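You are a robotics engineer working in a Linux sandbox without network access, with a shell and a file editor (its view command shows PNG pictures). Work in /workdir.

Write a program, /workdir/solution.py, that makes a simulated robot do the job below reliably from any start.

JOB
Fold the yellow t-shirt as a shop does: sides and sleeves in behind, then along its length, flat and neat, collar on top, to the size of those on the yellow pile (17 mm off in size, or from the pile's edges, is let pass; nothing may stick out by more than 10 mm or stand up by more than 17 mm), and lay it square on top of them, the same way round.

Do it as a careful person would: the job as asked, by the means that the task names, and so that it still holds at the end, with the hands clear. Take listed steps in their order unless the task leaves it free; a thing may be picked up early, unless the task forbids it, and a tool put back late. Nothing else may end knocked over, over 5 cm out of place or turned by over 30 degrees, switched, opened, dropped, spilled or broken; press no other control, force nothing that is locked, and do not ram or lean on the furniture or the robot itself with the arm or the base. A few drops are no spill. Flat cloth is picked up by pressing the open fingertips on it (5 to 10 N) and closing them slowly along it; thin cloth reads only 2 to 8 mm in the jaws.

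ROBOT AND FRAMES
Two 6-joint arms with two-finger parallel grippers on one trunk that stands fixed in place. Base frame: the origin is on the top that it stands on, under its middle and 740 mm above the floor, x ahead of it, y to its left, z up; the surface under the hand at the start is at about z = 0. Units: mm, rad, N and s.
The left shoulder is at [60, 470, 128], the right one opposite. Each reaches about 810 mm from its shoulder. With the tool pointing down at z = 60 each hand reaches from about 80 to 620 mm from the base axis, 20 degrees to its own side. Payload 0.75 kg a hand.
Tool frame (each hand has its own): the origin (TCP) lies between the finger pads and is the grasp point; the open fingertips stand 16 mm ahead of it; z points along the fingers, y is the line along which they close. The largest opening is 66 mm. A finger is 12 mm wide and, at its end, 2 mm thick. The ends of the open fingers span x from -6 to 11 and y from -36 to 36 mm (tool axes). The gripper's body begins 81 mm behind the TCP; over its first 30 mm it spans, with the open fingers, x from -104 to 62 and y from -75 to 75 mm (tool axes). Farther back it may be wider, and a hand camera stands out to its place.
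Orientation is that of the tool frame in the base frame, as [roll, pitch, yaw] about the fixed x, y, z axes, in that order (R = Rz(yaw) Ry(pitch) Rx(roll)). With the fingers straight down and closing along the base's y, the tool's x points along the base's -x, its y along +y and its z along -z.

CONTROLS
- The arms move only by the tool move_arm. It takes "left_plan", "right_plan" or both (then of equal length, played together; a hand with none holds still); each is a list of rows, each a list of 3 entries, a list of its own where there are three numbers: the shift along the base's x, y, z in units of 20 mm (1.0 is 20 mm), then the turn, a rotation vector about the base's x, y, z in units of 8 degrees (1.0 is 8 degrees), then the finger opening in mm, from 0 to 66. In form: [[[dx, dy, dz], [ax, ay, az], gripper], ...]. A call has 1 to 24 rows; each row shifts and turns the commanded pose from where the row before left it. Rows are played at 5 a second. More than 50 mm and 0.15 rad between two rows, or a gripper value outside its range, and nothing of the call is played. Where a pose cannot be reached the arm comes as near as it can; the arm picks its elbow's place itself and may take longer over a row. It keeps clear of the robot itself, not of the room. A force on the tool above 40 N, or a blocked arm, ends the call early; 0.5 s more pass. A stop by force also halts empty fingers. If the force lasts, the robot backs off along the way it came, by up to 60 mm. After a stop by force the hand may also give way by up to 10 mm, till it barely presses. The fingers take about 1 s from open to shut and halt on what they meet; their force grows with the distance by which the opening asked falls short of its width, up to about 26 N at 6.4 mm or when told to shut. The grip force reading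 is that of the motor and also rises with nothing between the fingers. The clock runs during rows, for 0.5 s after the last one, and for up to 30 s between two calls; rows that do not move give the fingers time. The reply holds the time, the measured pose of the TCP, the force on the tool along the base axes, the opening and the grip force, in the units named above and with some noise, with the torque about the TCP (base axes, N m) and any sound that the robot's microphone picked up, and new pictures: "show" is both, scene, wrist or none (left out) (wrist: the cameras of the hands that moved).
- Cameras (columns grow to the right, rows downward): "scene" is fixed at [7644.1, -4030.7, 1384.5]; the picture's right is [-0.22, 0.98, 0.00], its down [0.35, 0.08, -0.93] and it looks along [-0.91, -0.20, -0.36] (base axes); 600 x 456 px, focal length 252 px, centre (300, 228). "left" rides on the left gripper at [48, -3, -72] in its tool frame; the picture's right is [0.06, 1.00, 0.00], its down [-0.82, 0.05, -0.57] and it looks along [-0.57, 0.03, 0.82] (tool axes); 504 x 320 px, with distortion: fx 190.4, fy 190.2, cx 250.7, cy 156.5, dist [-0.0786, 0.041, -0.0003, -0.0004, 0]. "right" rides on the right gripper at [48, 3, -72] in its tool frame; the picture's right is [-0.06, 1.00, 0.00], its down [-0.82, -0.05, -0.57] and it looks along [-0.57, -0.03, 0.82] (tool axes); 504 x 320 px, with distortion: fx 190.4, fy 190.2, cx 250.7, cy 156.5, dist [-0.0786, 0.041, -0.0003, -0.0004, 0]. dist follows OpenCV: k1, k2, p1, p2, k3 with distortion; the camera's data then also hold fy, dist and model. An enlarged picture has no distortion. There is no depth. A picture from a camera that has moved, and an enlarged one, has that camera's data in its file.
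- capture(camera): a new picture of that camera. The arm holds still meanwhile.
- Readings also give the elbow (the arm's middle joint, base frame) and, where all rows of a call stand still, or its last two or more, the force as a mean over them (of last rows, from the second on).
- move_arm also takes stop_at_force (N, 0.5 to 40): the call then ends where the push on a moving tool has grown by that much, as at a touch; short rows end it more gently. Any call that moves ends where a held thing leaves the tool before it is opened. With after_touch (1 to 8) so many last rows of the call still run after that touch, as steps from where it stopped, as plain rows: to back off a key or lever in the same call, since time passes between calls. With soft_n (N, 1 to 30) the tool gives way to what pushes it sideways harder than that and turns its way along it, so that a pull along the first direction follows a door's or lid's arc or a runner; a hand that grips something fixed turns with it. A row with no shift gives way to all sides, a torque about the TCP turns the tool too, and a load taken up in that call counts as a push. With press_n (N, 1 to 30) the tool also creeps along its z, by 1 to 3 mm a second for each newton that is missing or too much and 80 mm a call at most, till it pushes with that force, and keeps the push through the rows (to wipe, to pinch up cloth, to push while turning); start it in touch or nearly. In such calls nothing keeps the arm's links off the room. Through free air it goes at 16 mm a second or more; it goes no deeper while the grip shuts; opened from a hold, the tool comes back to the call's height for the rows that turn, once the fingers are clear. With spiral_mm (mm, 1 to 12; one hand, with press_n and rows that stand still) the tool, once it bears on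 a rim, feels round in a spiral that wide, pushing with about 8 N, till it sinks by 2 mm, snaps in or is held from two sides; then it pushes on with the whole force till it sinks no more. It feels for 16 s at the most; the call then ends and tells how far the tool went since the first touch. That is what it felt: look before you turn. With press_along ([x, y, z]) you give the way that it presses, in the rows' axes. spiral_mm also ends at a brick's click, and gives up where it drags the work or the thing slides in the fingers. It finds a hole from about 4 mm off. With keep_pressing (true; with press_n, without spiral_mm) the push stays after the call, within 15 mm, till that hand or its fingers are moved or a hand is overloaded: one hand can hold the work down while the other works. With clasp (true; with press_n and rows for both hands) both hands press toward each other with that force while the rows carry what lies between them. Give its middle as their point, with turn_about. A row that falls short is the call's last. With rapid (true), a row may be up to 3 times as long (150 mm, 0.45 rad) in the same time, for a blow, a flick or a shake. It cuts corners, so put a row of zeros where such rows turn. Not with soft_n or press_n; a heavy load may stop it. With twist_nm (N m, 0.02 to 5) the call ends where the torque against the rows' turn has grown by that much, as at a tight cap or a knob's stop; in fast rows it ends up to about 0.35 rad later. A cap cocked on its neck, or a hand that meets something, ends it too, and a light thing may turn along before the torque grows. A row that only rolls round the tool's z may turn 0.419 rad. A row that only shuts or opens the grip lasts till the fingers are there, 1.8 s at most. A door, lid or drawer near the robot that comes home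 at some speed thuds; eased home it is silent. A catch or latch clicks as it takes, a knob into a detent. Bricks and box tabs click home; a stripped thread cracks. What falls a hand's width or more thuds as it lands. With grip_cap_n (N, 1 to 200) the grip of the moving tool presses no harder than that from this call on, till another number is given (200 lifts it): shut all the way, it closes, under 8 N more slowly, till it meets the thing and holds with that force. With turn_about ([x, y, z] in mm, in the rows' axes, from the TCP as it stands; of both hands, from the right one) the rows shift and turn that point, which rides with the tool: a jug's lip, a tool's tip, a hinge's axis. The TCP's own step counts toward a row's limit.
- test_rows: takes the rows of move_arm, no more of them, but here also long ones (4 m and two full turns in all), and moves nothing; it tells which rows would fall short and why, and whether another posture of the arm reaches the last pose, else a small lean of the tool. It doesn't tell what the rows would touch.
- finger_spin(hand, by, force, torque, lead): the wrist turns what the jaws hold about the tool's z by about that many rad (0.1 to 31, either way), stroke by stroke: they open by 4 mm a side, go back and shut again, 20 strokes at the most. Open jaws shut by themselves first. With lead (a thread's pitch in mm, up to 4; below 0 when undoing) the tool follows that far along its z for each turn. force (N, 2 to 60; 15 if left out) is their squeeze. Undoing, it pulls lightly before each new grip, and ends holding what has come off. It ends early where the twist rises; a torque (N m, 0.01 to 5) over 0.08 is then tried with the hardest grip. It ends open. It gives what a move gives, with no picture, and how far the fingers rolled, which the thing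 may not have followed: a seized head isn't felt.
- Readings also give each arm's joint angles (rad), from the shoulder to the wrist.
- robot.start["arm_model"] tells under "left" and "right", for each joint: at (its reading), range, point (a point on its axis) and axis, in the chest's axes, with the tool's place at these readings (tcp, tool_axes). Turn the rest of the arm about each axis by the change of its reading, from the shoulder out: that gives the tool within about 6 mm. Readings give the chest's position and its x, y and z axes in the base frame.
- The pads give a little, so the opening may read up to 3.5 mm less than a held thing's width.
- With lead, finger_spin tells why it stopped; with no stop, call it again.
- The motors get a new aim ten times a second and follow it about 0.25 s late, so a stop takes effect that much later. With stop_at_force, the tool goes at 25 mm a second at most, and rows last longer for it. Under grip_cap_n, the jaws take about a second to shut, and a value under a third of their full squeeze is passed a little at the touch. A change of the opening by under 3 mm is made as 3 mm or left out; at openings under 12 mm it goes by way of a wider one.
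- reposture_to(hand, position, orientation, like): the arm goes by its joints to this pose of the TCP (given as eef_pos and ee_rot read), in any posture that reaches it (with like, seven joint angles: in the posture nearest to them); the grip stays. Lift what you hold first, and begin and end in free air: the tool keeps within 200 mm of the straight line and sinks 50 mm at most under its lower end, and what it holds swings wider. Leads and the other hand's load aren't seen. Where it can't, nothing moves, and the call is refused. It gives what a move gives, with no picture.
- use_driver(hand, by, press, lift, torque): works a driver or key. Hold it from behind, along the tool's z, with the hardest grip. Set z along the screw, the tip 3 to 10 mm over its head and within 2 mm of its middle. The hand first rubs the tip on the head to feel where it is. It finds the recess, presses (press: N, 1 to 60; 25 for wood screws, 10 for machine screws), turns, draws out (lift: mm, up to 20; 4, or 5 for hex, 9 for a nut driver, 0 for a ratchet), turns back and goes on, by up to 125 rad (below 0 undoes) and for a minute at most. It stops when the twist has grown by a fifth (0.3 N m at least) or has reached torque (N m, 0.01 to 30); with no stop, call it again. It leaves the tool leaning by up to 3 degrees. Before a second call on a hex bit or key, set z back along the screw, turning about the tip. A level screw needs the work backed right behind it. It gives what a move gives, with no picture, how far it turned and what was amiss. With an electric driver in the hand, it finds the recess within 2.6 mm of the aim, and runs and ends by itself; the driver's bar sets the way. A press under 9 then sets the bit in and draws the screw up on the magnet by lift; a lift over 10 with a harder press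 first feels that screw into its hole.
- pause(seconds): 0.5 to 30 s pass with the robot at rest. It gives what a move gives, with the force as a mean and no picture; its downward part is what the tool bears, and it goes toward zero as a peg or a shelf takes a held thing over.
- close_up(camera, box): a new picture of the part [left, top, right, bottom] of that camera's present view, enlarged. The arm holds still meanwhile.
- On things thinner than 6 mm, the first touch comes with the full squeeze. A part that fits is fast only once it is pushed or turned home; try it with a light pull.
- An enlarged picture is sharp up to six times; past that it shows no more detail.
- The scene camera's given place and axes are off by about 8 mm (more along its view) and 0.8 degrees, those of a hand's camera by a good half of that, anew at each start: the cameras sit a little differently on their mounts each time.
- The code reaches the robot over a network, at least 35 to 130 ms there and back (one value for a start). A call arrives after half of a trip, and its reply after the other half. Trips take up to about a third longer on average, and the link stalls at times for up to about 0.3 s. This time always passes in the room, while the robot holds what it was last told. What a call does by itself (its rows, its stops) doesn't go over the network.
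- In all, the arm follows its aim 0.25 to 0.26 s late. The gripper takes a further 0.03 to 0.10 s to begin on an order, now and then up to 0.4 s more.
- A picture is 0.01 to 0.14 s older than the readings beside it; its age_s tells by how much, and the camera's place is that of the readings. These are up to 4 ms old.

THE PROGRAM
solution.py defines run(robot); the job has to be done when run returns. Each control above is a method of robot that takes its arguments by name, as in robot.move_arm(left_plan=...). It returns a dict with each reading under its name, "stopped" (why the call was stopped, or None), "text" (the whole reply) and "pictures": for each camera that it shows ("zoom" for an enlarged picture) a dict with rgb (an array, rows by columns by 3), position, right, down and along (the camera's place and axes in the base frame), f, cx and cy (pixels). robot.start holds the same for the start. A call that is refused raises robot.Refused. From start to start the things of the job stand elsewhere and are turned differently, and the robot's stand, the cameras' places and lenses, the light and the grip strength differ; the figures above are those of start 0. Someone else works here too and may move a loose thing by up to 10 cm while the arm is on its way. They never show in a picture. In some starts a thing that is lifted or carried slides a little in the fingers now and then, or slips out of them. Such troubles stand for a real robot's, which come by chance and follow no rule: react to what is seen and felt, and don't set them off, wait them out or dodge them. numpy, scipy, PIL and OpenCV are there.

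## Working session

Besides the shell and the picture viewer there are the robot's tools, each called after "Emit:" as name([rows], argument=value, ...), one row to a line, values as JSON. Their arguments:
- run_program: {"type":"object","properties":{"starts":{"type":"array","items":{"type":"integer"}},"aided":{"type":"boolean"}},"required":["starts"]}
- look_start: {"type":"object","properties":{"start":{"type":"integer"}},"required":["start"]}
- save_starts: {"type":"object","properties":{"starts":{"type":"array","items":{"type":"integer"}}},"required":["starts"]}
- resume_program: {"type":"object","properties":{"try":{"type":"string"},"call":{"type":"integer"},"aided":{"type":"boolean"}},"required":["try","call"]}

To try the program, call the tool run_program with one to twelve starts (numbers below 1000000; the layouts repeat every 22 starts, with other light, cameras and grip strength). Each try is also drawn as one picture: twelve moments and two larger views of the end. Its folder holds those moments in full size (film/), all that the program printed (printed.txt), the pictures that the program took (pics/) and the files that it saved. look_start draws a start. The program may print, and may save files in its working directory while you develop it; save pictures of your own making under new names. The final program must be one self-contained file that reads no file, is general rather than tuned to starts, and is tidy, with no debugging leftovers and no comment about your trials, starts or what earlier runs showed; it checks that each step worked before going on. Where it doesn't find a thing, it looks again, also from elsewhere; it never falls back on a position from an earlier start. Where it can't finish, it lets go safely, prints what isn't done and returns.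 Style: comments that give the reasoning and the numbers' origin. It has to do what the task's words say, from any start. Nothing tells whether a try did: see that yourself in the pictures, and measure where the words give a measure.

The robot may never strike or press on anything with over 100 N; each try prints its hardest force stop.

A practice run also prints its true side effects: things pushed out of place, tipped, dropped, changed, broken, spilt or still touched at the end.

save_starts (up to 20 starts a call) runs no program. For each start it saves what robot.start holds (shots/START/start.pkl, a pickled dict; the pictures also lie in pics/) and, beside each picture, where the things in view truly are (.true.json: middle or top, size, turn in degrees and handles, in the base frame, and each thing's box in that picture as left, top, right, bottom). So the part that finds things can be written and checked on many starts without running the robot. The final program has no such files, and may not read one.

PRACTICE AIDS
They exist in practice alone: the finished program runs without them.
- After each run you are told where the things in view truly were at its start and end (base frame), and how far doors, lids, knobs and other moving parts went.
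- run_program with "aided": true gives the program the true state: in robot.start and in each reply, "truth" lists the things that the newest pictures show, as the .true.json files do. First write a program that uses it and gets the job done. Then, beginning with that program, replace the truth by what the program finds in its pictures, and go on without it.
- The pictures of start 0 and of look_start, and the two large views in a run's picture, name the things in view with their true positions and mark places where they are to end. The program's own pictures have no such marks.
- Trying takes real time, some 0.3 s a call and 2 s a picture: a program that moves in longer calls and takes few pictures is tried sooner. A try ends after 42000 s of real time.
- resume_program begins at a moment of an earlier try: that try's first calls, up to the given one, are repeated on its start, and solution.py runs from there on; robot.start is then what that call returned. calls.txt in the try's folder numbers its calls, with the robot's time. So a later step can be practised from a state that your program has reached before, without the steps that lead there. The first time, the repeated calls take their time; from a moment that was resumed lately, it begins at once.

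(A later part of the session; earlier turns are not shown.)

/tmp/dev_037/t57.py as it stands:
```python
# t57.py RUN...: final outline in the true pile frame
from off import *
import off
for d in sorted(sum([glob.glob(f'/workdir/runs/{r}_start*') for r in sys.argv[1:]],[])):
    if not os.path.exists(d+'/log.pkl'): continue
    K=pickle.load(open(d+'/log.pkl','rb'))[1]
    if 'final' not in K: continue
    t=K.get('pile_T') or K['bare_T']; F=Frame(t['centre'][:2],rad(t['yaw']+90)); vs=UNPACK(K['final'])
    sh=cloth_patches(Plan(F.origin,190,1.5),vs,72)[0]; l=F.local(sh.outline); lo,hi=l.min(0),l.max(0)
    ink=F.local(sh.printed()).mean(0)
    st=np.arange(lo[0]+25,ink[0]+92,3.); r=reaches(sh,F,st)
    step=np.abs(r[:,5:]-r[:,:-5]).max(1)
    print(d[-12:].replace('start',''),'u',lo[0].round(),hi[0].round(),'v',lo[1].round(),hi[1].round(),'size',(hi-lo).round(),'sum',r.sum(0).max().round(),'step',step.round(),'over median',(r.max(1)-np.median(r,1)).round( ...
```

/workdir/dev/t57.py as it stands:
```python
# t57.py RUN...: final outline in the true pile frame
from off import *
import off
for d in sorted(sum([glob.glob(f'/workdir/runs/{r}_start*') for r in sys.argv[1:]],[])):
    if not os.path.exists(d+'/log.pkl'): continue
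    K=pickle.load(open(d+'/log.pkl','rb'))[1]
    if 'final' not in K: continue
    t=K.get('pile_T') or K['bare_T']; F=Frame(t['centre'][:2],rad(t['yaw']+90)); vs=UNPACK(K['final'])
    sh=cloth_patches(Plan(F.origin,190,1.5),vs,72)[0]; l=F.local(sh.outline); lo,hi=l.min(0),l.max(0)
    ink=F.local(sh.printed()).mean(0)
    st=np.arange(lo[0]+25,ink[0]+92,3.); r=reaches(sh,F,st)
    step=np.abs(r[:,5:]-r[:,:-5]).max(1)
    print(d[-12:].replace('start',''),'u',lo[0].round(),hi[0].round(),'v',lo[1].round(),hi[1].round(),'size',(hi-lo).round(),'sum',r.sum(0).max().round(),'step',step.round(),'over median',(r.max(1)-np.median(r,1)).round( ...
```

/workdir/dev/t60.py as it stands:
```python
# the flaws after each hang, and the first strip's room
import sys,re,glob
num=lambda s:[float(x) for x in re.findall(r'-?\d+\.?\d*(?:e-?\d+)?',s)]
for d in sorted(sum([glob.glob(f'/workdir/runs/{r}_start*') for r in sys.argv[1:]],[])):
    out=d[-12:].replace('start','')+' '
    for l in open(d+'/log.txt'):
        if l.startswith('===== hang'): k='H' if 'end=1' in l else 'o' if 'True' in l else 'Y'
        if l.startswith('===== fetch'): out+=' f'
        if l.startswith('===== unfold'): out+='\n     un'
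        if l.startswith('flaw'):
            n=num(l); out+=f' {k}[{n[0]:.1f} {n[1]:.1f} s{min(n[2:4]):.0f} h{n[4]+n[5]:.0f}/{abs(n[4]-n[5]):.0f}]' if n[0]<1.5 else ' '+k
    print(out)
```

```bash
cd /workdir/dev && wc -l p*.py x.py && python3 t57.py 039 && python3 t59.py 039
```

```text
    55 p0_dev.py
   631 p1_core.py
   183 p2_see.py
   124 p3_shape.py
   216 p4_table.py
   275 p5_hands.py
   273 p6_spread.py
   235 p7_fold.py
   222 p8_stack.py
    31 x.py
  2245 total
039_396 u -116.0 127.0 v -94.0 96.0 size [243. 190.] sum 189.0 step [3. 4.] over median [7. 2.] ink [-9.  1.] top 31.0
039_401 u -117.0 121.0 v -96.0 89.0 size [238. 185.] sum 183.0 step [3. 1.] over median [5. 1.] ink [-7. -4.] top 32.0
039_402 u -118.0 121.0 v -88.0 101.0 size [239. 189.] sum 185.0 step [3. 2.] over median [8. 2.] ink [-12.   1.] top 33.0
039_406 u -115.0 123.0 v -94.0 97.0 size [238. 190.] sum 190.0 step [6. 2.] over median [4. 1.] ink [-11.   5.] top 30.0
039_407 u -117.0 109.0 v -104.0 92.0 size [225. 197.] sum 197.0 step [2. 2.] over median [1. 1.] ink [-25.  -1.] top 30.0
039_408 u -115.0 117.0 v -98.0 101.0 size [232. 199.] sum 198.0 step [2. 2.] over median [1. 1.] ink [-15.   3.] top 39.0
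039_409 u -119.0 115.0 v -91.0 92.0 size [234. 183.] sum 183.0 step [3. 2.] over median [4. 2.] ink [-18.  -4.] top 33.0
039_411 u -118.0 115.0 v -93.0 100.0 size [233. 193.] sum 191.0 step [1. 2.] over median [1. 1.] ink [-12.   8.] top 31.0
039_412 u -111.0 124.0 v -96.0 96.0 size [234. 192.] sum 191.0 step [2. 3.] over median [1. 3.] ink [-14.   5.] top 35.0
039_416 u -120.0 118.0 v -94.0 104.0 size [238. 198.] sum 197.0 step [4. 3.] over median [5. 5.] ink [-17.   7.] top 30.0
039_417 u -103.0 119.0 v -104.0 92.0 size [222. 196.] sum 196.0 step [4. 3.] over median [2. 7.] ink [-7. -0.] top 30.0
039_396 skew -7.0 3.0 ink -8.0 -1.0 ends -114.0 125.0 w [165. 174. 184. 185.] was [168. 170. 172. 173. 173.] pile err [ 4.1 -0.6  0.8]
039_401 skew -9.0 -0.0 ink -8.0 -2.0 ends -119.0 118.0 w [167. 174. 181. 184.] was [172. 174. 181. 180. 174.] pile err [ 2.2 -3.4  0.5]
039_402 skew 3.0 11.0 ink -15.0 7.0 ends -120.0 118.0 w [178. 175. 179. 183.] was [175. 172. 175. 179. 182.] pile err [0.5 2.7 0.2]
039_406 skew -5.0 3.0 ink -13.0 4.0 ends -116.0 119.0 w [179. 182. 187. 186.] was [179. 176. 177. 178. 175.] pile err [ 0.4 -0.7  0.8]
039_407 skew -4.0 -6.0 ink -24.0 3.0 ends -116.0 108.0 w [197. 193. 194. 189.] was [189. 186. 185. 182. 173.] pile err [-2.1 -1.5  0.6]
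039_408 skew -4.0 20.0 ink -6.0 13.0 ends -110.0 124.0 w [193. 194. 199. 194.] was [184. 183. 181. 176. 172.] pile err [ 2.5 -0.   1.8]
039_409 skew 1.0 4.0 ink -22.0 -0.0 ends -120.0 110.0 w [165. 171. 180. 183.] was [171. 168. 172. 177. 180.] pile err [-3.3  3.4 -0.8]
039_411 skew 2.0 6.0 ink -10.0 10.0 ends -115.0 115.0 w [187. 188. 190. 187.] was [183. 185. 183. 177. 176.] pile err [-4.1  4.5  0.6]
039_412 skew 3.0 5.0 ink -9.0 11.0 ends -106.0 127.0 w [189. 183. 186. 179.] was [181. 179. 178. 171.] pile err [7.8 6.2 1.1]
039_416 skew 4.0 4.0 ink -16.0 9.0 ends -120.0 116.0 w [176. 185. 194. 193.] was [178. 172. 174. 174. 170.] pile err [-4.2  1.9 -0.6]
039_417 skew -0.0 -6.0 ink -5.0 3.0 ends -102.0 119.0 w [178. 182. 191. 194.] was [179. 178. 180. 181. 188.] pile err [ 1.3 -0.2  0.6]
[  -1.4    4.   -12.5    5.2 -114.4  118.2  179.5  182.   187.7  186.9    0.4    1.1    0.5]
[ 4.3  6.9  6.2  4.9  5.8  5.6 10.5  7.4  6.1  4.7  3.6  2.7  0.7]
```

```bash
cd /workdir/dev && python3 t60.py 039 | cut -c1-400; python3 t61.py 039 | cut -c1-300
```

```text
039_396  o H[1.0 1.4 s160 h306/60] Y[0.4 0.8 s167 h325/1] H[0.4 0.5 s175 h324/11] Y[0.4 0.6 s174 h326/15] Y[0.7 1.2 s171 h315/27] H[0.5 0.7 s179 h315/11] Y[0.5 0.8 s170 h307/34] H[0.4 1.1 s178 h319/6] Y[0.2 0.9 s152 h299/46] H[0.2 0.7 s187 h317/0]
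039_400  o H Y o H Y Y Y H H Y Y[1.3 1.4 s129 h230/37] Y[1.4 1.5 s207 h169/23] H Y Y[1.3 1.5 s118 h188/62] H[1.2 1.7 s134 h199/51] H[1.2 0.9 s143 h222/4] Y H H H
     un
039_401  o
     un o H Y[1.1 1.5 s144 h203/29] H[1.2 1.5 s157 h200/14] Y[0.7 1.6 s188 h322/93] H[0.9 1.1 s171 h325/74] Y[0.6 1.7 s212 h314/30] H[-0.0 0.6 s191 h325/5]
039_402  o H[1.2 1.0 s144 h306/2] Y[1.1 0.7 s147 h309/8] Y[0.9 0.5 s155 h324/14] H[1.0 1.0 s153 h326/3] Y[0.7 0.5 s161 h320/33] H[0.9 0.6 s167 h323/20] Y[1.3 1.2 s189 h189/24] H[0.3 0.6 s189 h318/7]
039_406  o H[0.5 1.2 s136 h253/13] Y[0.6 1.9 s213 h159/34] H[0.1 0.6 s196 h321/33]
     un o Y Y H H Y Y[0.3 1.3 s202 h309/34] H[0.2 0.8 s187 h317/29]
039_407  o H[1.3 1.3 s176 h300/106] Y H[0.3 0.4 s189 h319/25] Y[0.3 0.5 s189 h318/13] Y[-0.1 0.6 s211 h319/32]
039_408  o o H[0.1 0.7 s177 h318/35] Y[0.3 0.6 s217 h311/15]
039_409  o H H H[1.2 0.9 s199 h280/65] Y[1.2 2.1 s150 h78/78] H[0.4 0.9 s166 h319/28] Y[0.3 0.5 s156 h279/9] H[0.2 1.0 s181 h315/17] Y[0.3 0.7 s170 h316/22] Y[0.7 1.1 s141 h236/2] H[0.3 0.8 s190 h314/24]
039_411  o H[1.1 0.9 s177 h304/54] Y[0.3 0.5 s203 h320/27]
039_412  o H[0.3 0.7 s181 h311/40] Y[-0.1 0.9 s224 h315/40]
039_416  o H[0.9 0.8 s179 h305/30] Y[0.9 1.2 s116 h231/160] H[0.4 0.8 s177 h309/18] Y[0.5 0.8 s209 h315/73] H[0.5 0.5 s187 h316/39] Y[0.4 2.0 s119 h239/239] H[0.4 0.4 s180 h315/29] Y[0.3 0.9 s221 h314/95] H[0.4 0.8 s181 h315/21]
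039_417  o H[0.4 0.6 s186 h309/64] Y[-0.0 0.6 s199 h320/25]
039_417 -1 -1 flat [428 154] before [421  87] peak [408 114] pinch 416 99 -> 25 after [414   5] room [86 83 80 76 71]
039_402 =1 -1 flat [431 145] before [415 113] peak [407 124] pinch 410 105 -> 19 after [415   1] room [88 82 76 68 60]
039_411 -1 -1 flat [433 155] before [437 114] peak [419 132] pinch 427 117 -> 17 after [437  27] room [90 87 81 77 74]
039_396 =1 -1 flat [428 152] before [407 117] peak [398 129] pinch 406 114 -> 15 after [415  -7] room [74 71 67 63 59]
039_407 -1 -1 flat [420 148] before [414 120] peak [405 131] pinch 407 113 -> 23 after [409   3] room [87 84 81 76 71]
039_401 =1 -1 flat [418 144] before [370 137] peak [376 148] pinch 374 130 -> 14 after [415  -6] room [80 79 75 74 71]
039_406 =1 -1 flat [428 136] before [389 137] peak [368 147] pinch 377 128 -> 25 after [426  21] room [81 79 78 74 70]
039_416 =1 -1 flat [434 134] before [392 139] peak [379 151] pinch 387 134 -> 21 after [425  -5] room [84 81 79 75 63]
039_412 -1 -1 flat [422 145] before [391 147] peak [401 139] pinch 403 121 -> 26 after [417  25] room [86 84 82 78 74]
039_406 =1 -1 flat [424 155] before [363 150] peak [353 151] pinch 371 132 -> 9 after [404 -20] room [81 79 75 68 63]
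039_409 =1 -1 flat [425 156] before [380 156] peak [377 152] pinch 379 135 -> 22 after [418  10] room [82 80 78 79 77]
039_408 -1 -1 flat [414 166] before [403 172] peak [380 162] pinch 397 146 -> 12 after [429  13] room [89 86 87 85 83]
039_411 -1  1 flat [441 147] before [447  68] peak [428 107] pinch 429 86 -> 38 after [435   5] room [82 79 74 70 67]
039_407 -1  1 flat [421 160] before [428  71] peak [421 115] pinch 426 101 -> 23 after [419  -5] room [81 75 72 68 65]
039_408 -1  1 flat [441 145] before [441  73] peak [431 102] pinch 435 88 -> 36 after [437  10] room [77 74 69 64 59]
039_412 -1  1 flat [433 164] before [439 111] peak [430 136] pinch 423 119 -> 9 after [426  -9] room [76 76 75 72 68]
039_417 -1  1 flat [430 163] before [395 129] peak [398 126] pinch 403 109 -> 15 after [422   3] room [81 82 81 79 76]
039_406 =1  1 flat [406 158] before [374 141] peak [378 145] pinch 388 123 -> 15 after [408  -8] room [87 86 84 80 80]
039_409 =1  1 flat [425 141] before [387 144] peak [390 151] pinch 386 136 -> 12 after [414   5] room [86 85 85 80 74]
039_396 =1  1 flat [421 146] before [383 147] peak [378 158] pinch 378 140 -> 17 after [424   9] room [90 90 91 91 90]
039_401 =1  1 flat [427 161] before [380 149] peak [381 147] pinch 385 131 -> 11 after [423  -0] room [87 88 88 87 84]
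039_416 =1  1 flat [422 159] before [372 149] peak [366 148] pinch 366 129 -> 16 after [420  14] room [83 82 80 79 77]
039_402 =1  1 flat [427 145] before [391 153] peak [393 153] pinch 392 138 -> 12 after [414 -16] room [77 73 71 68 68]
039_406 =1  1 flat [418 156] before [375 157] peak [384 158] pinch 386 137 -> 21 after [415   8] room [84 84 84 84 84]
```

```bash
cd /workdir/dev && cat p0_dev.py x.py build.sh && sed -n 1,330p p1_core.py
```

```text
import pickle, time
V = {}; _LOG = []; _T0 = time.time(); _OUT = []
def NOTE(*a):
    import numpy as np
    with np.printoptions(suppress=True, linewidth=200, precision=2):
        _OUT.append(" ".join(str(x) for x in a))
def TRACE(arms, control, arguments, reply):
    import numpy as np
    r = arms.reading
    _LOG.append((control, {k: v for k, v in arguments.items()}, {k: v for k, v in reply.items() if k != "pictures"}))
    if control in ("capture", "close_up"): return
    s = f"#{len(_LOG)} t={r['time_s']} wall={time.time()-_T0:.0f} " + ",".join(k for k in arguments if "plan" not in k)
    for h in ("left", "right"):
        if h + "_plan" in arguments:
            s += f" |{h[0]} n={len(arguments[h+'_plan'])} {arms.tip(h).round(1)} e={(arms.read_pose(h)[0]-forward(h,arms.goal[h])[0]).round(0)} w={r[h+'_width']} Fz={r[h+'_wrist_force'][2]}"
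    if reply.get("stopped"): s += " STOPPED " + str(reply["stopped"])[:70]
    s += "".join(" SHORT " + str(v) for k, v in reply.items() if "out of reach" in k)
    NOTE(s)
_KEEP = {}
def KEEP(name, x): _KEEP[name] = PACK(x)
def MORE(name, x): _KEEP.setdefault(name, []).append(PACK(x))
def SHOW(name, rgb):
    import cv2, numpy as np
    cv2.imwrite(f"v_{name}.jpg", np.ascontiguousarray(np.clip(rgb, 0, 255).astype(np.uint8)[..., ::-1]), [1, 93])
def PACK(x):
    if isinstance(x, (list, tuple)): return [PACK(y) for y in x]
    if isinstance(x, dict): return {k: PACK(v) for k, v in x.items()}
    if type(x).__name__ == "View": return {"__view__": {**x.__dict__, "unhidden": None, "layers": None, "rgb": cv2.imencode(".jpg", x.rgb[..., ::-1], [1, 97, cv2.IMWRITE_JPEG_SAMPLING_FACTOR, cv2.IMWRITE_JPEG_SAMPLING_FACTOR_444])[1]}}
    return x
def DUMP():
    open("log.txt", "w").write("\n".join(_OUT) + "\n")
    pickle.dump((_LOG, PACK(_KEEP)), open("log.pkl", "wb"))
def TRUTH(arms, name="yellow t-shirt"):
    for c, a, r in _LOG[::-1]:
        t = [x for x in r.get("truth") or [] if x["name"] == name]
        if t: return max(t, key=lambda x: x["centre"][2])
def CHECK(arms, paths):
    import numpy as np
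    n = len(next(iter(paths.values())))
    J = [{h: paths[h][i] if h in paths else arms.joints(h) for h in HANDS} for i in range(n)]
    g = min(arm_gap(j) for j in J); p = min(pole_gap(h, j[h]) for j in J for h in paths); t = max(arms.intrusion(h, j[h]) for j in J for h in paths)
    m = min(min((j[h] - Q_MIN).min(), (Q_MAX - j[h]).min()) for j in J for h in paths)
    if g < 15 or p < 8 or t > 5 or m < -.03: NOTE(f"TIGHT arms {g:.0f} pole {p:.0f} intrusion {t:.0f} joints {m:.2f}", *[f"{i}/{n}{h[0]}{fingertips(h, j[h]).round()}p{pole_gap(h, j[h]):.0f}i{arms.intrusion(h, j[h]):.0f}" for i, j in enumerate(J) for h in paths if pole_gap(h, j[h]) < 8 or arms.intrusion(h, j[h]) > 15][:8])
def PEEK(arms, hands, what):
    if V.get("peek"): [MORE("peek", [what, len(_LOG), arms.view(h, (126, 90, 378, 250))]) for h in hands]
def FAKE(table, frame, what):
    if type(table.arms.robot).__name__ == "Fake": table.arms.robot.show(frame, what)
_STAGE = ["start"]
def STAGE(name):
    _STAGE[0] = name; NOTE("=====", name, "call", len(_LOG))
    if max(l[2].get("time_s", 0) for l in _LOG) > V.get("limit", 1000): raise RuntimeError("limit")
def SEEN(arms, views, shape, z):
    t = TRUTH(arms)
    MORE("seen", dict(stage=_STAGE[0], call=len(_LOG), views=list(views), z=z, T=t, outline=shape.outline[::3]))
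    NOTE("seen", len(_KEEP["seen"]) - 1, _STAGE[0], "area", round(shape.area), "centre", shape.centre, *(["open", t["lies_open"], "top", t["top_z"], t["own_corners"], t["neck"]] if t else []))
PILES = [[167.0, -211.0, 31.0], [197.0, -209.0, -19.0], [255.0, -171.0, 8.0], [175.0, -168.0, -8.0], [222.0, -191.0, 23.0], [197.0, -212.0, -34.0], [203.0, -176.0, -13.0], [226.0, -151.0, -9.0], [239.0, -199.0, -36.0], [125.0, -231.0, -7.0], [201.0, -210.0, -6.0], [165.0, -272.0, -12.0], [84.0, -222.0, 8.0], [229.0, -265.0, -28.0], [127.0, -186.0, 18.0], [40.0, -208.0, 24.0], [253.0, -103.0, -13.0], [38.0, 229.0, -170.0], [251.0, -228.0, 29.0], [123.0, -232.0, 3.0], [252.0, -115.0, -33.0], [-15.0, -245.0, 14.0]]
def PICK(pile):
    n = int(np.argmin([np.linalg.norm(pile.origin - p[:2]) + 150 * abs(wrap(pile.angle - rad(p[2]))) for p in PILES]))
    V.update(VARIANTS.get(n, {})); NOTE("layout", n, "variant", V)
def FAIL(what):
    if V.get("fail") == what: del V["fail"]; raise Trouble("as a test")
def LAID(table, views):
    A = table.arms; t = TRUTH(A); p = TRUTH(A, "folded yellow t-shirt"); p = p if p and p["centre"][2] > 45 else _KEEP.get("bare_T")
    k = sum(x.startswith("lie") and "_" not in x for x in _KEEP)
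    for name in (f"lie{k}", "final"): KEEP(name, views); KEEP(name + "_T", t)
    KEEP("pile_T", p)
    if t and p:
        F = Frame(p["centre"][:2], rad(p["yaw"] + 90))
        NOTE("laid", "top", t["top_z"], "local", F.local(np.array(t["corners"])).round().tolist(), "own", F.local(np.array(t["own_corners"])).round().tolist(), "neck", F.local(np.array(t["neck"])).round())
def UPSET(table, shirt, yoke):
    how = V.pop("upset", None); arms = table.arms
    if not how: return shirt, yoke
    frame = table.work_place(); NOTE("TROUBLE upset", how)
    hold = holds(arms, shirt, frame, 1, 0)[0]
    if how == "rope": seize(arms, hold.points["right"], 0, frame.angle); trail(arms, frame)
    else: hold.end = -1; hold.within_reach(); hang_and_lay(table, frame, hold)
    if how == "reverse":
        shirt = table.find_shirt(frame.shirt_spots(), 5)
        for k in range(2):
            inner = shirt.plan.xy[shirt.depth > 17]; local = Frame((0, 0), frame.angle - math.pi / 2).local(inner)
            hold = Hold(arms, frame, {h: inner[np.argmax(local @ (1, 0.8 * s))] for h, s in sides_of(frame).items()}, 1, frame.angle - math.pi / 2)
            if hold.within_reach(): hang_and_lay(table, frame, hold)
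            if k == 0: shirt = table.find_shirt(frame.shirt_spots(), 5)
    NOTE("TROUBLE upset done")
    return spread(table, table.find_shirt(frame.shirt_spots(), 5))
VARIANTS = {}
#!/bin/bash
cd /workdir/dev; cat p0_dev.py p[1-8]_*.py "$@" > ../solution.py; python3 -m py_compile ../solution.py; rm -rf ../__pycache__
import contextlib
import itertools
import math
import re

import cv2
import numpy as np
from scipy import ndimage, optimize
from scipy.spatial.transform import Rotation

# ---------------------------------------------------------------------------
# Kinematics.  Lengths and joint ranges are those of robot.start["arm_model"]:
# an upper arm of 300 mm with a 60 mm crank, a forearm of 300 mm and 200 mm
# from the spherical wrist to the TCP.
# ---------------------------------------------------------------------------
HANDS = ("left", "right")
SHOULDER = {"left": np.array([60., 470., 128.]), "right": np.array([60., -470., 128.])}
UPPER, CRANK, FORE, HAND = 300., 60., 300., 200.
# The joint ranges less a margin.  The elbow is also kept from stretching out, the wrist from its straight,
# singular place, and the upper arm from leaning back so far that it sweeps lower than 280 mm where no camera looks.
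Q_MIN = np.array([-2.98, -0.88, 0.50, -2.9, 0.22, -2.95])
Q_MAX = np.array([2.98, 1.16, 3.00, 2.9, 2.12, 2.95])
WRIST_REACH = 590.   # from the shoulder, with the elbow still bent by 25 degrees
STIFFNESS = np.array([450e3] * 3 + [100e3] * 3)     # N mm for each rad
TIP = 16.        # the fingertips stand this far ahead of the TCP
OPEN = 66.
CAMERA = np.array([48., 0., -72.])    # where it rides on the hand, in the tool's axes
# In the tool's axes: the outline of the gripper's body where it begins, and the backs of the half-open fingers.
SHELL = np.array([(x, y, -81.) for x in (-104, -20, 62) for y in (-75, 0, 75)] + [(0, -40, -35), (0, 40, -35)])
# The robot's pole as balls (x, y, z, radius), as the hand cameras show it: a foot, and a tube that leans back by 20 degrees.
POLE = np.array([(0, 0, 20, 56), (0, 0, 70, 50)] + [(26 - 0.364 * z, 0, z, 23) for z in range(120, 860, 20)])
FOOT = 130.      # test_rows shows that the robot keeps each hand this far from the middle of its arm's foot
DRAWN_IN = np.array([-0.55, 1.45, 0., 2.0, 0.])    # all joints but the waist: hand near, high and pointing down
UP = np.array([0., 0., 1.])
rad = math.radians


class Trouble(Exception):
    """A step could not be done; the message tells which."""


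def rot_y(a):
    c, s = math.cos(a), math.sin(a)
    return np.array([[c, 0, s], [0, 1, 0], [-s, 0, c]])


def rot_z(a):
    c, s = math.cos(a), math.sin(a)
    return np.array([[c, -s, 0], [s, c, 0], [0, 0, 1]])


def rot(vector):
    return cv2.Rodrigues(np.asarray(vector, float))[0]


def rot_vector(matrix):
    return Rotation.from_matrix(matrix).as_rotvec()


def unit(v):
    v = np.asarray(v, float)
    return v / (np.linalg.norm(v) + 1e-12)


def wrap(a):
    return (a + math.pi) % (2 * math.pi) - math.pi


def heading(v):
    return math.atan2(v[1], v[0])


def towards(a):
    return np.array([math.cos(a), math.sin(a)])


def at(xy, z):
    return np.array([xy[0], xy[1], z], float)


def bearing(hand, p):
    """The direction from a hand's shoulder to a point."""
    return heading(np.asarray(p)[:2] - SHOULDER[hand][:2])


def tool(yaw, lean=(0., 0.)):
    """Fingers down and closing across `yaw`; then their tips are swung the way of `lean`, by its length."""
    return rot([lean[1], -lean[0], 0.]) @ rot_z(yaw) @ np.diag([-1., 1., -1.])


def make_spot(xy, z, yaw, lean=(0., 0.)):
    """A spot is a place for the fingertips together with the tool's yaw and lean."""
    return np.array([xy[0], xy[1], z, yaw, lean[0], lean[1]], float)


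def shifted(spot, xy=(0., 0.), z=0.):
    return spot + [xy[0], xy[1], z, 0, 0, 0]


def forward(hand, q):
    """TCP, tool axes, elbow and wrist at the six joint angles q."""
    r = rot_z(q[0]) @ rot_y(q[1])
    elbow = SHOULDER[hand] + r @ [CRANK, 0, UPPER]
    r = r @ rot_y(q[2])
    wrist = elbow + FORE * r[:, 2]
    r = r @ rot_z(q[3]) @ rot_y(q[4]) @ rot_z(q[5])
    return wrist + HAND * r[:, 2], r, elbow, wrist


def inverse(hand, p, r):
    """The elbow-up joint angles for a pose; out of reach, the elbow comes out straight."""
    w = np.asarray(p, float) - HAND * r[:, 2] - SHOULDER[hand]
    upper, crank = math.hypot(UPPER, CRANK), math.atan2(CRANK, UPPER)
    c = min(1., max(-1., (w @ w - upper ** 2 - FORE ** 2) / (2 * upper * FORE)))
    bend = math.acos(c)
    q0 = heading(w)
    q1 = math.atan2(math.hypot(w[0], w[1]), w[2]) - math.atan2(FORE * math.sin(bend), upper + FORE * c) - crank
    m = (rot_z(q0) @ rot_y(q1 + bend + crank)).T @ r
    return np.array([q0, q1, bend + crank, math.atan2(m[1, 2], m[0, 2]),
                     math.acos(min(1., max(-1., m[2, 2]))), math.atan2(m[2, 1], -m[2, 0])])


def overrun(q):
    """How far joint angles lie outside their ranges, in all."""
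    return np.abs(q - np.clip(q, Q_MIN, Q_MAX)).sum()


def reachable(hand, p, r):
    return overrun(inverse(hand, p, r)) == 0


def posture(hand, spot):
    """Joint angles for a spot.  Where the reach asks for it, the fingers lean from the shoulder, or towards it."""
    tip, lean, away = spot[:3], spot[4:], towards(bearing(hand, spot))
    for _ in range(25):
        r = tool(spot[3], lean)
        q = inverse(hand, tip - TIP * r[:, 2], r)
        stretch = np.linalg.norm(tip - (HAND + TIP) * r[:, 2] - SHOULDER[hand])
        lack = max((stretch - WRIST_REACH) / (HAND + TIP), q[4] - Q_MAX[4] + 0.01, min(0., q[1] - Q_MIN[1] - 0.01))
        if abs(lack) < 0.002 or abs(lean @ away) > rad(100):
            break
        lean = lean + 1.2 * lack * away
    return q


def angle_between(r0, r1):
    return math.acos(max(-1., min(1., (np.trace(r1 @ r0.T) - 1) / 2)))


def lag(q):
    """How far each joint trails its command, and how far it sags under it.

    Measured on slow moves: the friction band is some tenths of a degree, and at the shoulder
    both it and the sag grow with the arm's overhang.
    """
    upper, fore = math.sin(q[1] + math.atan2(CRANK, UPPER)), math.sin(q[1] + q[2])
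    load = upper + 0.6 * fore + 0.13 * math.sin(q[1] + q[2] + q[4])
    return (np.radians([0.2, 0.45 + 0.5 * abs(load), 0.52, 0.2, 0.27, 0.2]),
            np.radians([0, 1.1 * load - 0.64, 0.33, 0, 0, 0]))


def fingertips(hand, q):
    p, r = forward(hand, q)[:2]
    return p + TIP * r[:, 2]


def give(hand, q):
    """How the fingertips yield to a push, as a matrix in mm for each newton, from the joints' measured stiffness."""
    tip = fingertips(hand, q)
    levers = np.array([fingertips(hand, q + step) - tip for step in np.eye(6) / 1000]) * 1000
    return levers.T / STIFFNESS @ levers


def body(hand, q):
    """The arm as balls (x, y, z, radius): the forearm with its motor, and the gripper's wide body."""
    p, r, elbow, wrist = forward(hand, q)
    balls = [(*centre, size) for centre, size in zip(np.linspace(elbow, wrist, 5), (42, 42, 42, 51, 42))]
    return np.array(balls + [(*(p + r @ c), size) for c, size in (
        ((0, 0, -150), 55), ((0, 40, -100), 45), ((0, -40, -100), 45), ((-70, 0, -105), 42),
        ((45, 0, -85), 28), ((0, 0, -50), 38), ((0, 0, -5), 25))])


def pole_gap(hand, q, side=0):
    """Room between an arm and the pole, or its own foot; given a side (the sign of x), it may pass only there."""
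    balls = body(hand, q)
    apart = balls[:, None, :3] - POLE[:, :3]
    apart[..., 0] *= apart[..., 0] * side >= 0
    return min((np.linalg.norm(apart, axis=2) - balls[:, 3:] - POLE[:, 3]).min(),
               (np.linalg.norm(balls[:, :3] - at(SHOULDER[hand], 0), axis=1) - balls[:, 3]).min() - FOOT)


def arm_gap(joints):
    """Room between the two arms."""
    a, b = (body(hand, joints[hand]) for hand in HANDS)
    return (np.linalg.norm(a[:, None, :3] - b[:, :3], axis=2) - a[:, 3:] - b[:, 3]).min()


def other(hand):
    return HANDS[hand == "left"]


def nearer(point):
    return HANDS[int(point[1] < 0)]


# ---------------------------------------------------------------------------
# The two arms.  Poses given to and got from this class are true ones: the
# joint offsets found by calibrate() are taken into account both ways.
# ---------------------------------------------------------------------------
class Arms:
    def __init__(self, robot):
        self.robot = robot
        self.reading = robot.start
        self.offset = {h: np.zeros(6) for h in HANDS}     # true minus read joint angles
        self.mount = {h: np.zeros(6) for h in HANDS}      # the camera's turn and shift on its mount
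        self.aim = {h: self.read_pose(h) for h in HANDS}  # the commanded pose, as it is read
        self.goal = {h: self.read_joints(h) for h in HANDS}   # where the joints are meant to be, as read
        self.way = {h: np.zeros(6) for h in HANDS}        # the side of its friction band that each joint is on
        self.grip = {h: OPEN for h in HANDS}
        self.skyline = lambda points: np.zeros(len(points))   # heights to keep above, once the table is known
        self.side = 0                                     # the side of the pole on which the work lies
        self.floor = {h: 1. for h in HANDS}               # the height at which each hand has felt the table
        self.spot = {}                                    # the last spot that each hand was sent to
        self.gain = {h: np.ones(3, np.float32) for h in HANDS}    # takes out each camera's colour cast

    def read_pose(self, hand):
        return (np.array(self.reading[hand + "_eef_pos"], float),
                Rotation.from_euler("xyz", self.reading[hand + "_ee_rot"]).as_matrix())

    def read_joints(self, hand):
        """Joint angles from the tool's pose, which is read finer than they are."""
        q = inverse(hand, *self.read_pose(hand))
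        if q[2] < Q_MIN[2] - 0.1:     # near the stretch the pose tells little about the elbow
            q = np.delete(self.reading[hand + "_joint angles"], 2)
            q = q * ([-1, 1, 1, -1, 1, -1] if hand == "left" else 1)
        return q

    def joints(self, hand):
        return self.goal[hand] + self.offset[hand]

    def tip(self, hand):
        """Where the fingertips are measured to be."""
        return fingertips(hand, self.read_joints(hand) + self.offset[hand]) - self.floor[hand] * UP

    def width(self, hand):
        return self.reading[hand + "_width"]

    def call(self, control, **arguments):
        reply = getattr(self.robot, control)(**arguments)
        if "left_eef_pos" in reply:
            self.reading = reply
        TRACE(self, control, arguments, reply)  # DEV
        return reply

    def rows(self, hand, path, openings):
        """The rows for true joint angles, each led by the friction that the joints will meet."""
        here, rows = self.read_joints(hand), []
        for q, opening in zip(path, openings):
            q = self.goal[hand] = q - self.offset[hand]
            moving = np.abs(q - here) > rad(0.12)
            self.way[hand] = np.where(moving, np.sign(q - here), self.way[hand])
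            here = np.where(moving, q, here)
            band, sag = lag(q)
            (p0, r0), (p, r) = self.aim[hand], forward(hand, q + self.way[hand] * band - sag)[:2]
            if opening > 0 and opening != self.grip[hand] and np.linalg.norm(p - p0) < 1.2:
                # A row that only moves the fingers would wait for them, for seconds if they are hindered.
                p = p0 + [0, 0, 1.2 if p0[2] < p[2] else -1.2]
            rows.append([((p - p0) / 20).round(5).tolist(), (rot_vector(r @ r0.T) / rad(8)).round(5).tolist(),
                         float(opening)])
            self.aim[hand], self.grip[hand] = (p, r), float(opening)
        return rows

    def play(self, paths, grips=None, learn=0., again=3, **options):
        """Runs lists of true joint angles, one a row.  Returns False if the arms were stopped short.

        What is left of the error afterwards is put down, by the share `learn`, to the command being
        elsewhere than thought; so `learn` must be 0 where the hand is meant to press on something.
        """
        count = max(len(p) for p in paths.values())
        grips = {h: np.broadcast_to((grips or {}).get(h, self.grip[h]), count) for h in paths}
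        rows, parts = {}, np.ones(count)
        for hand, path in paths.items():
            q = np.array([self.joints(hand), *path])
            rows[hand] = self.rows(hand, path, grips[hand])
            # A row is cut up if it is too long, or if it raises a stretched arm so fast that this reads as a push.
            parts = np.max([parts, -np.diff(q[:, 1]) / np.where(q[:-1, 2] < 1, 0.12, 0.5),
                            [max(np.linalg.norm(r[0]) / 7.2, np.linalg.norm(r[1]) / 3.1) for r in rows[hand]]], axis=0)
        rows = {h: [[[x / n for x in shift], [x / n for x in turn], opening]
                    for (shift, turn, opening), n in zip(plan, map(math.ceil, parts)) for _ in range(n)]
                for h, plan in rows.items()}
        for first in range(0, int(np.ceil(parts).sum()), 24):
            plans = {h: plan[first:first + 24] for h, plan in rows.items()}
            rapid = any(np.linalg.norm(row[0]) > 2.48 or np.linalg.norm(row[1]) > 1.06   # a plain row's limits
                        for plan in plans.values() for row in plan)
            reply = self.call("move_arm", **{h + "_plan": plans[h] for h in plans}, **options,
                              **({"rapid": True} if rapid else {}))
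            why = reply["stopped"] or "".join(reply[key] for key in reply if "out of reach" in key)
            if why:
                for hand in paths:
                    self.aim[hand], self.goal[hand] = self.read_pose(hand), self.read_joints(hand)
                # High in the air it is the joints' friction that has read as a push; one layer may slip from the
                # jaws while the others stay; and a row that falls short can be left out.  None is a reason to give up.
                harmless = ("force" in why and all(self.intrusion(h, self.joints(h), 100) == 0 for h in paths)
                            or "left the tool" in why and holding(self, paths) or not reply["stopped"])
                row = re.search(r"row (\d+)", why)
                if not (harmless and again and row):
                    return False
                done = np.searchsorted(np.cumsum(np.ceil(parts)), first + int(row[1]) + (not reply["stopped"]))
                return done == count or self.play({h: p[done:] for h, p in paths.items()},
                                                  {h: g[done:] for h, g in grips.items()}, learn, again - 1, **options)
        for hand in paths:
            (p, r), (p1, r1) = forward(hand, self.goal[hand])[:2], self.read_pose(hand)
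            self.aim[hand] = (self.aim[hand][0] + learn * np.clip(p1 - p, -15, 15),
                              rot(learn * rot_vector(r1 @ r.T)) @ self.aim[hand][1])
        return True

    def clear(self, goals, starts=None):
        """Whether a swing to these joint angles keeps off the pole, the other arm and what lies on the table."""
        starts = starts or {h: self.joints(h) for h in HANDS}
        ends = {**starts, **goals}
        # The way may be as tight as its ends are, but no tighter.
        floor = {h: min(forward(h, starts[h])[0][2], forward(h, ends[h])[0][2], 190) - 12 for h in goals}
        pole = {h: min(pole_gap(h, starts[h]), pole_gap(h, ends[h]), 30) - 4 for h in goals}
        apart = max(min(arm_gap(starts), arm_gap(ends), 70) - 4, 0)
        for t in np.linspace(0, 1, 16)[1:]:
            joints = {h: starts[h] + t * (ends[h] - starts[h]) for h in HANDS}
            if arm_gap(joints) < apart or any(pole_gap(h, joints[h]) < pole[h] or self.intrusion(h, joints[h]) > 25
                                              or forward(h, joints[h])[0][2] < floor[h] for h in goals):
                return False
        return True
```

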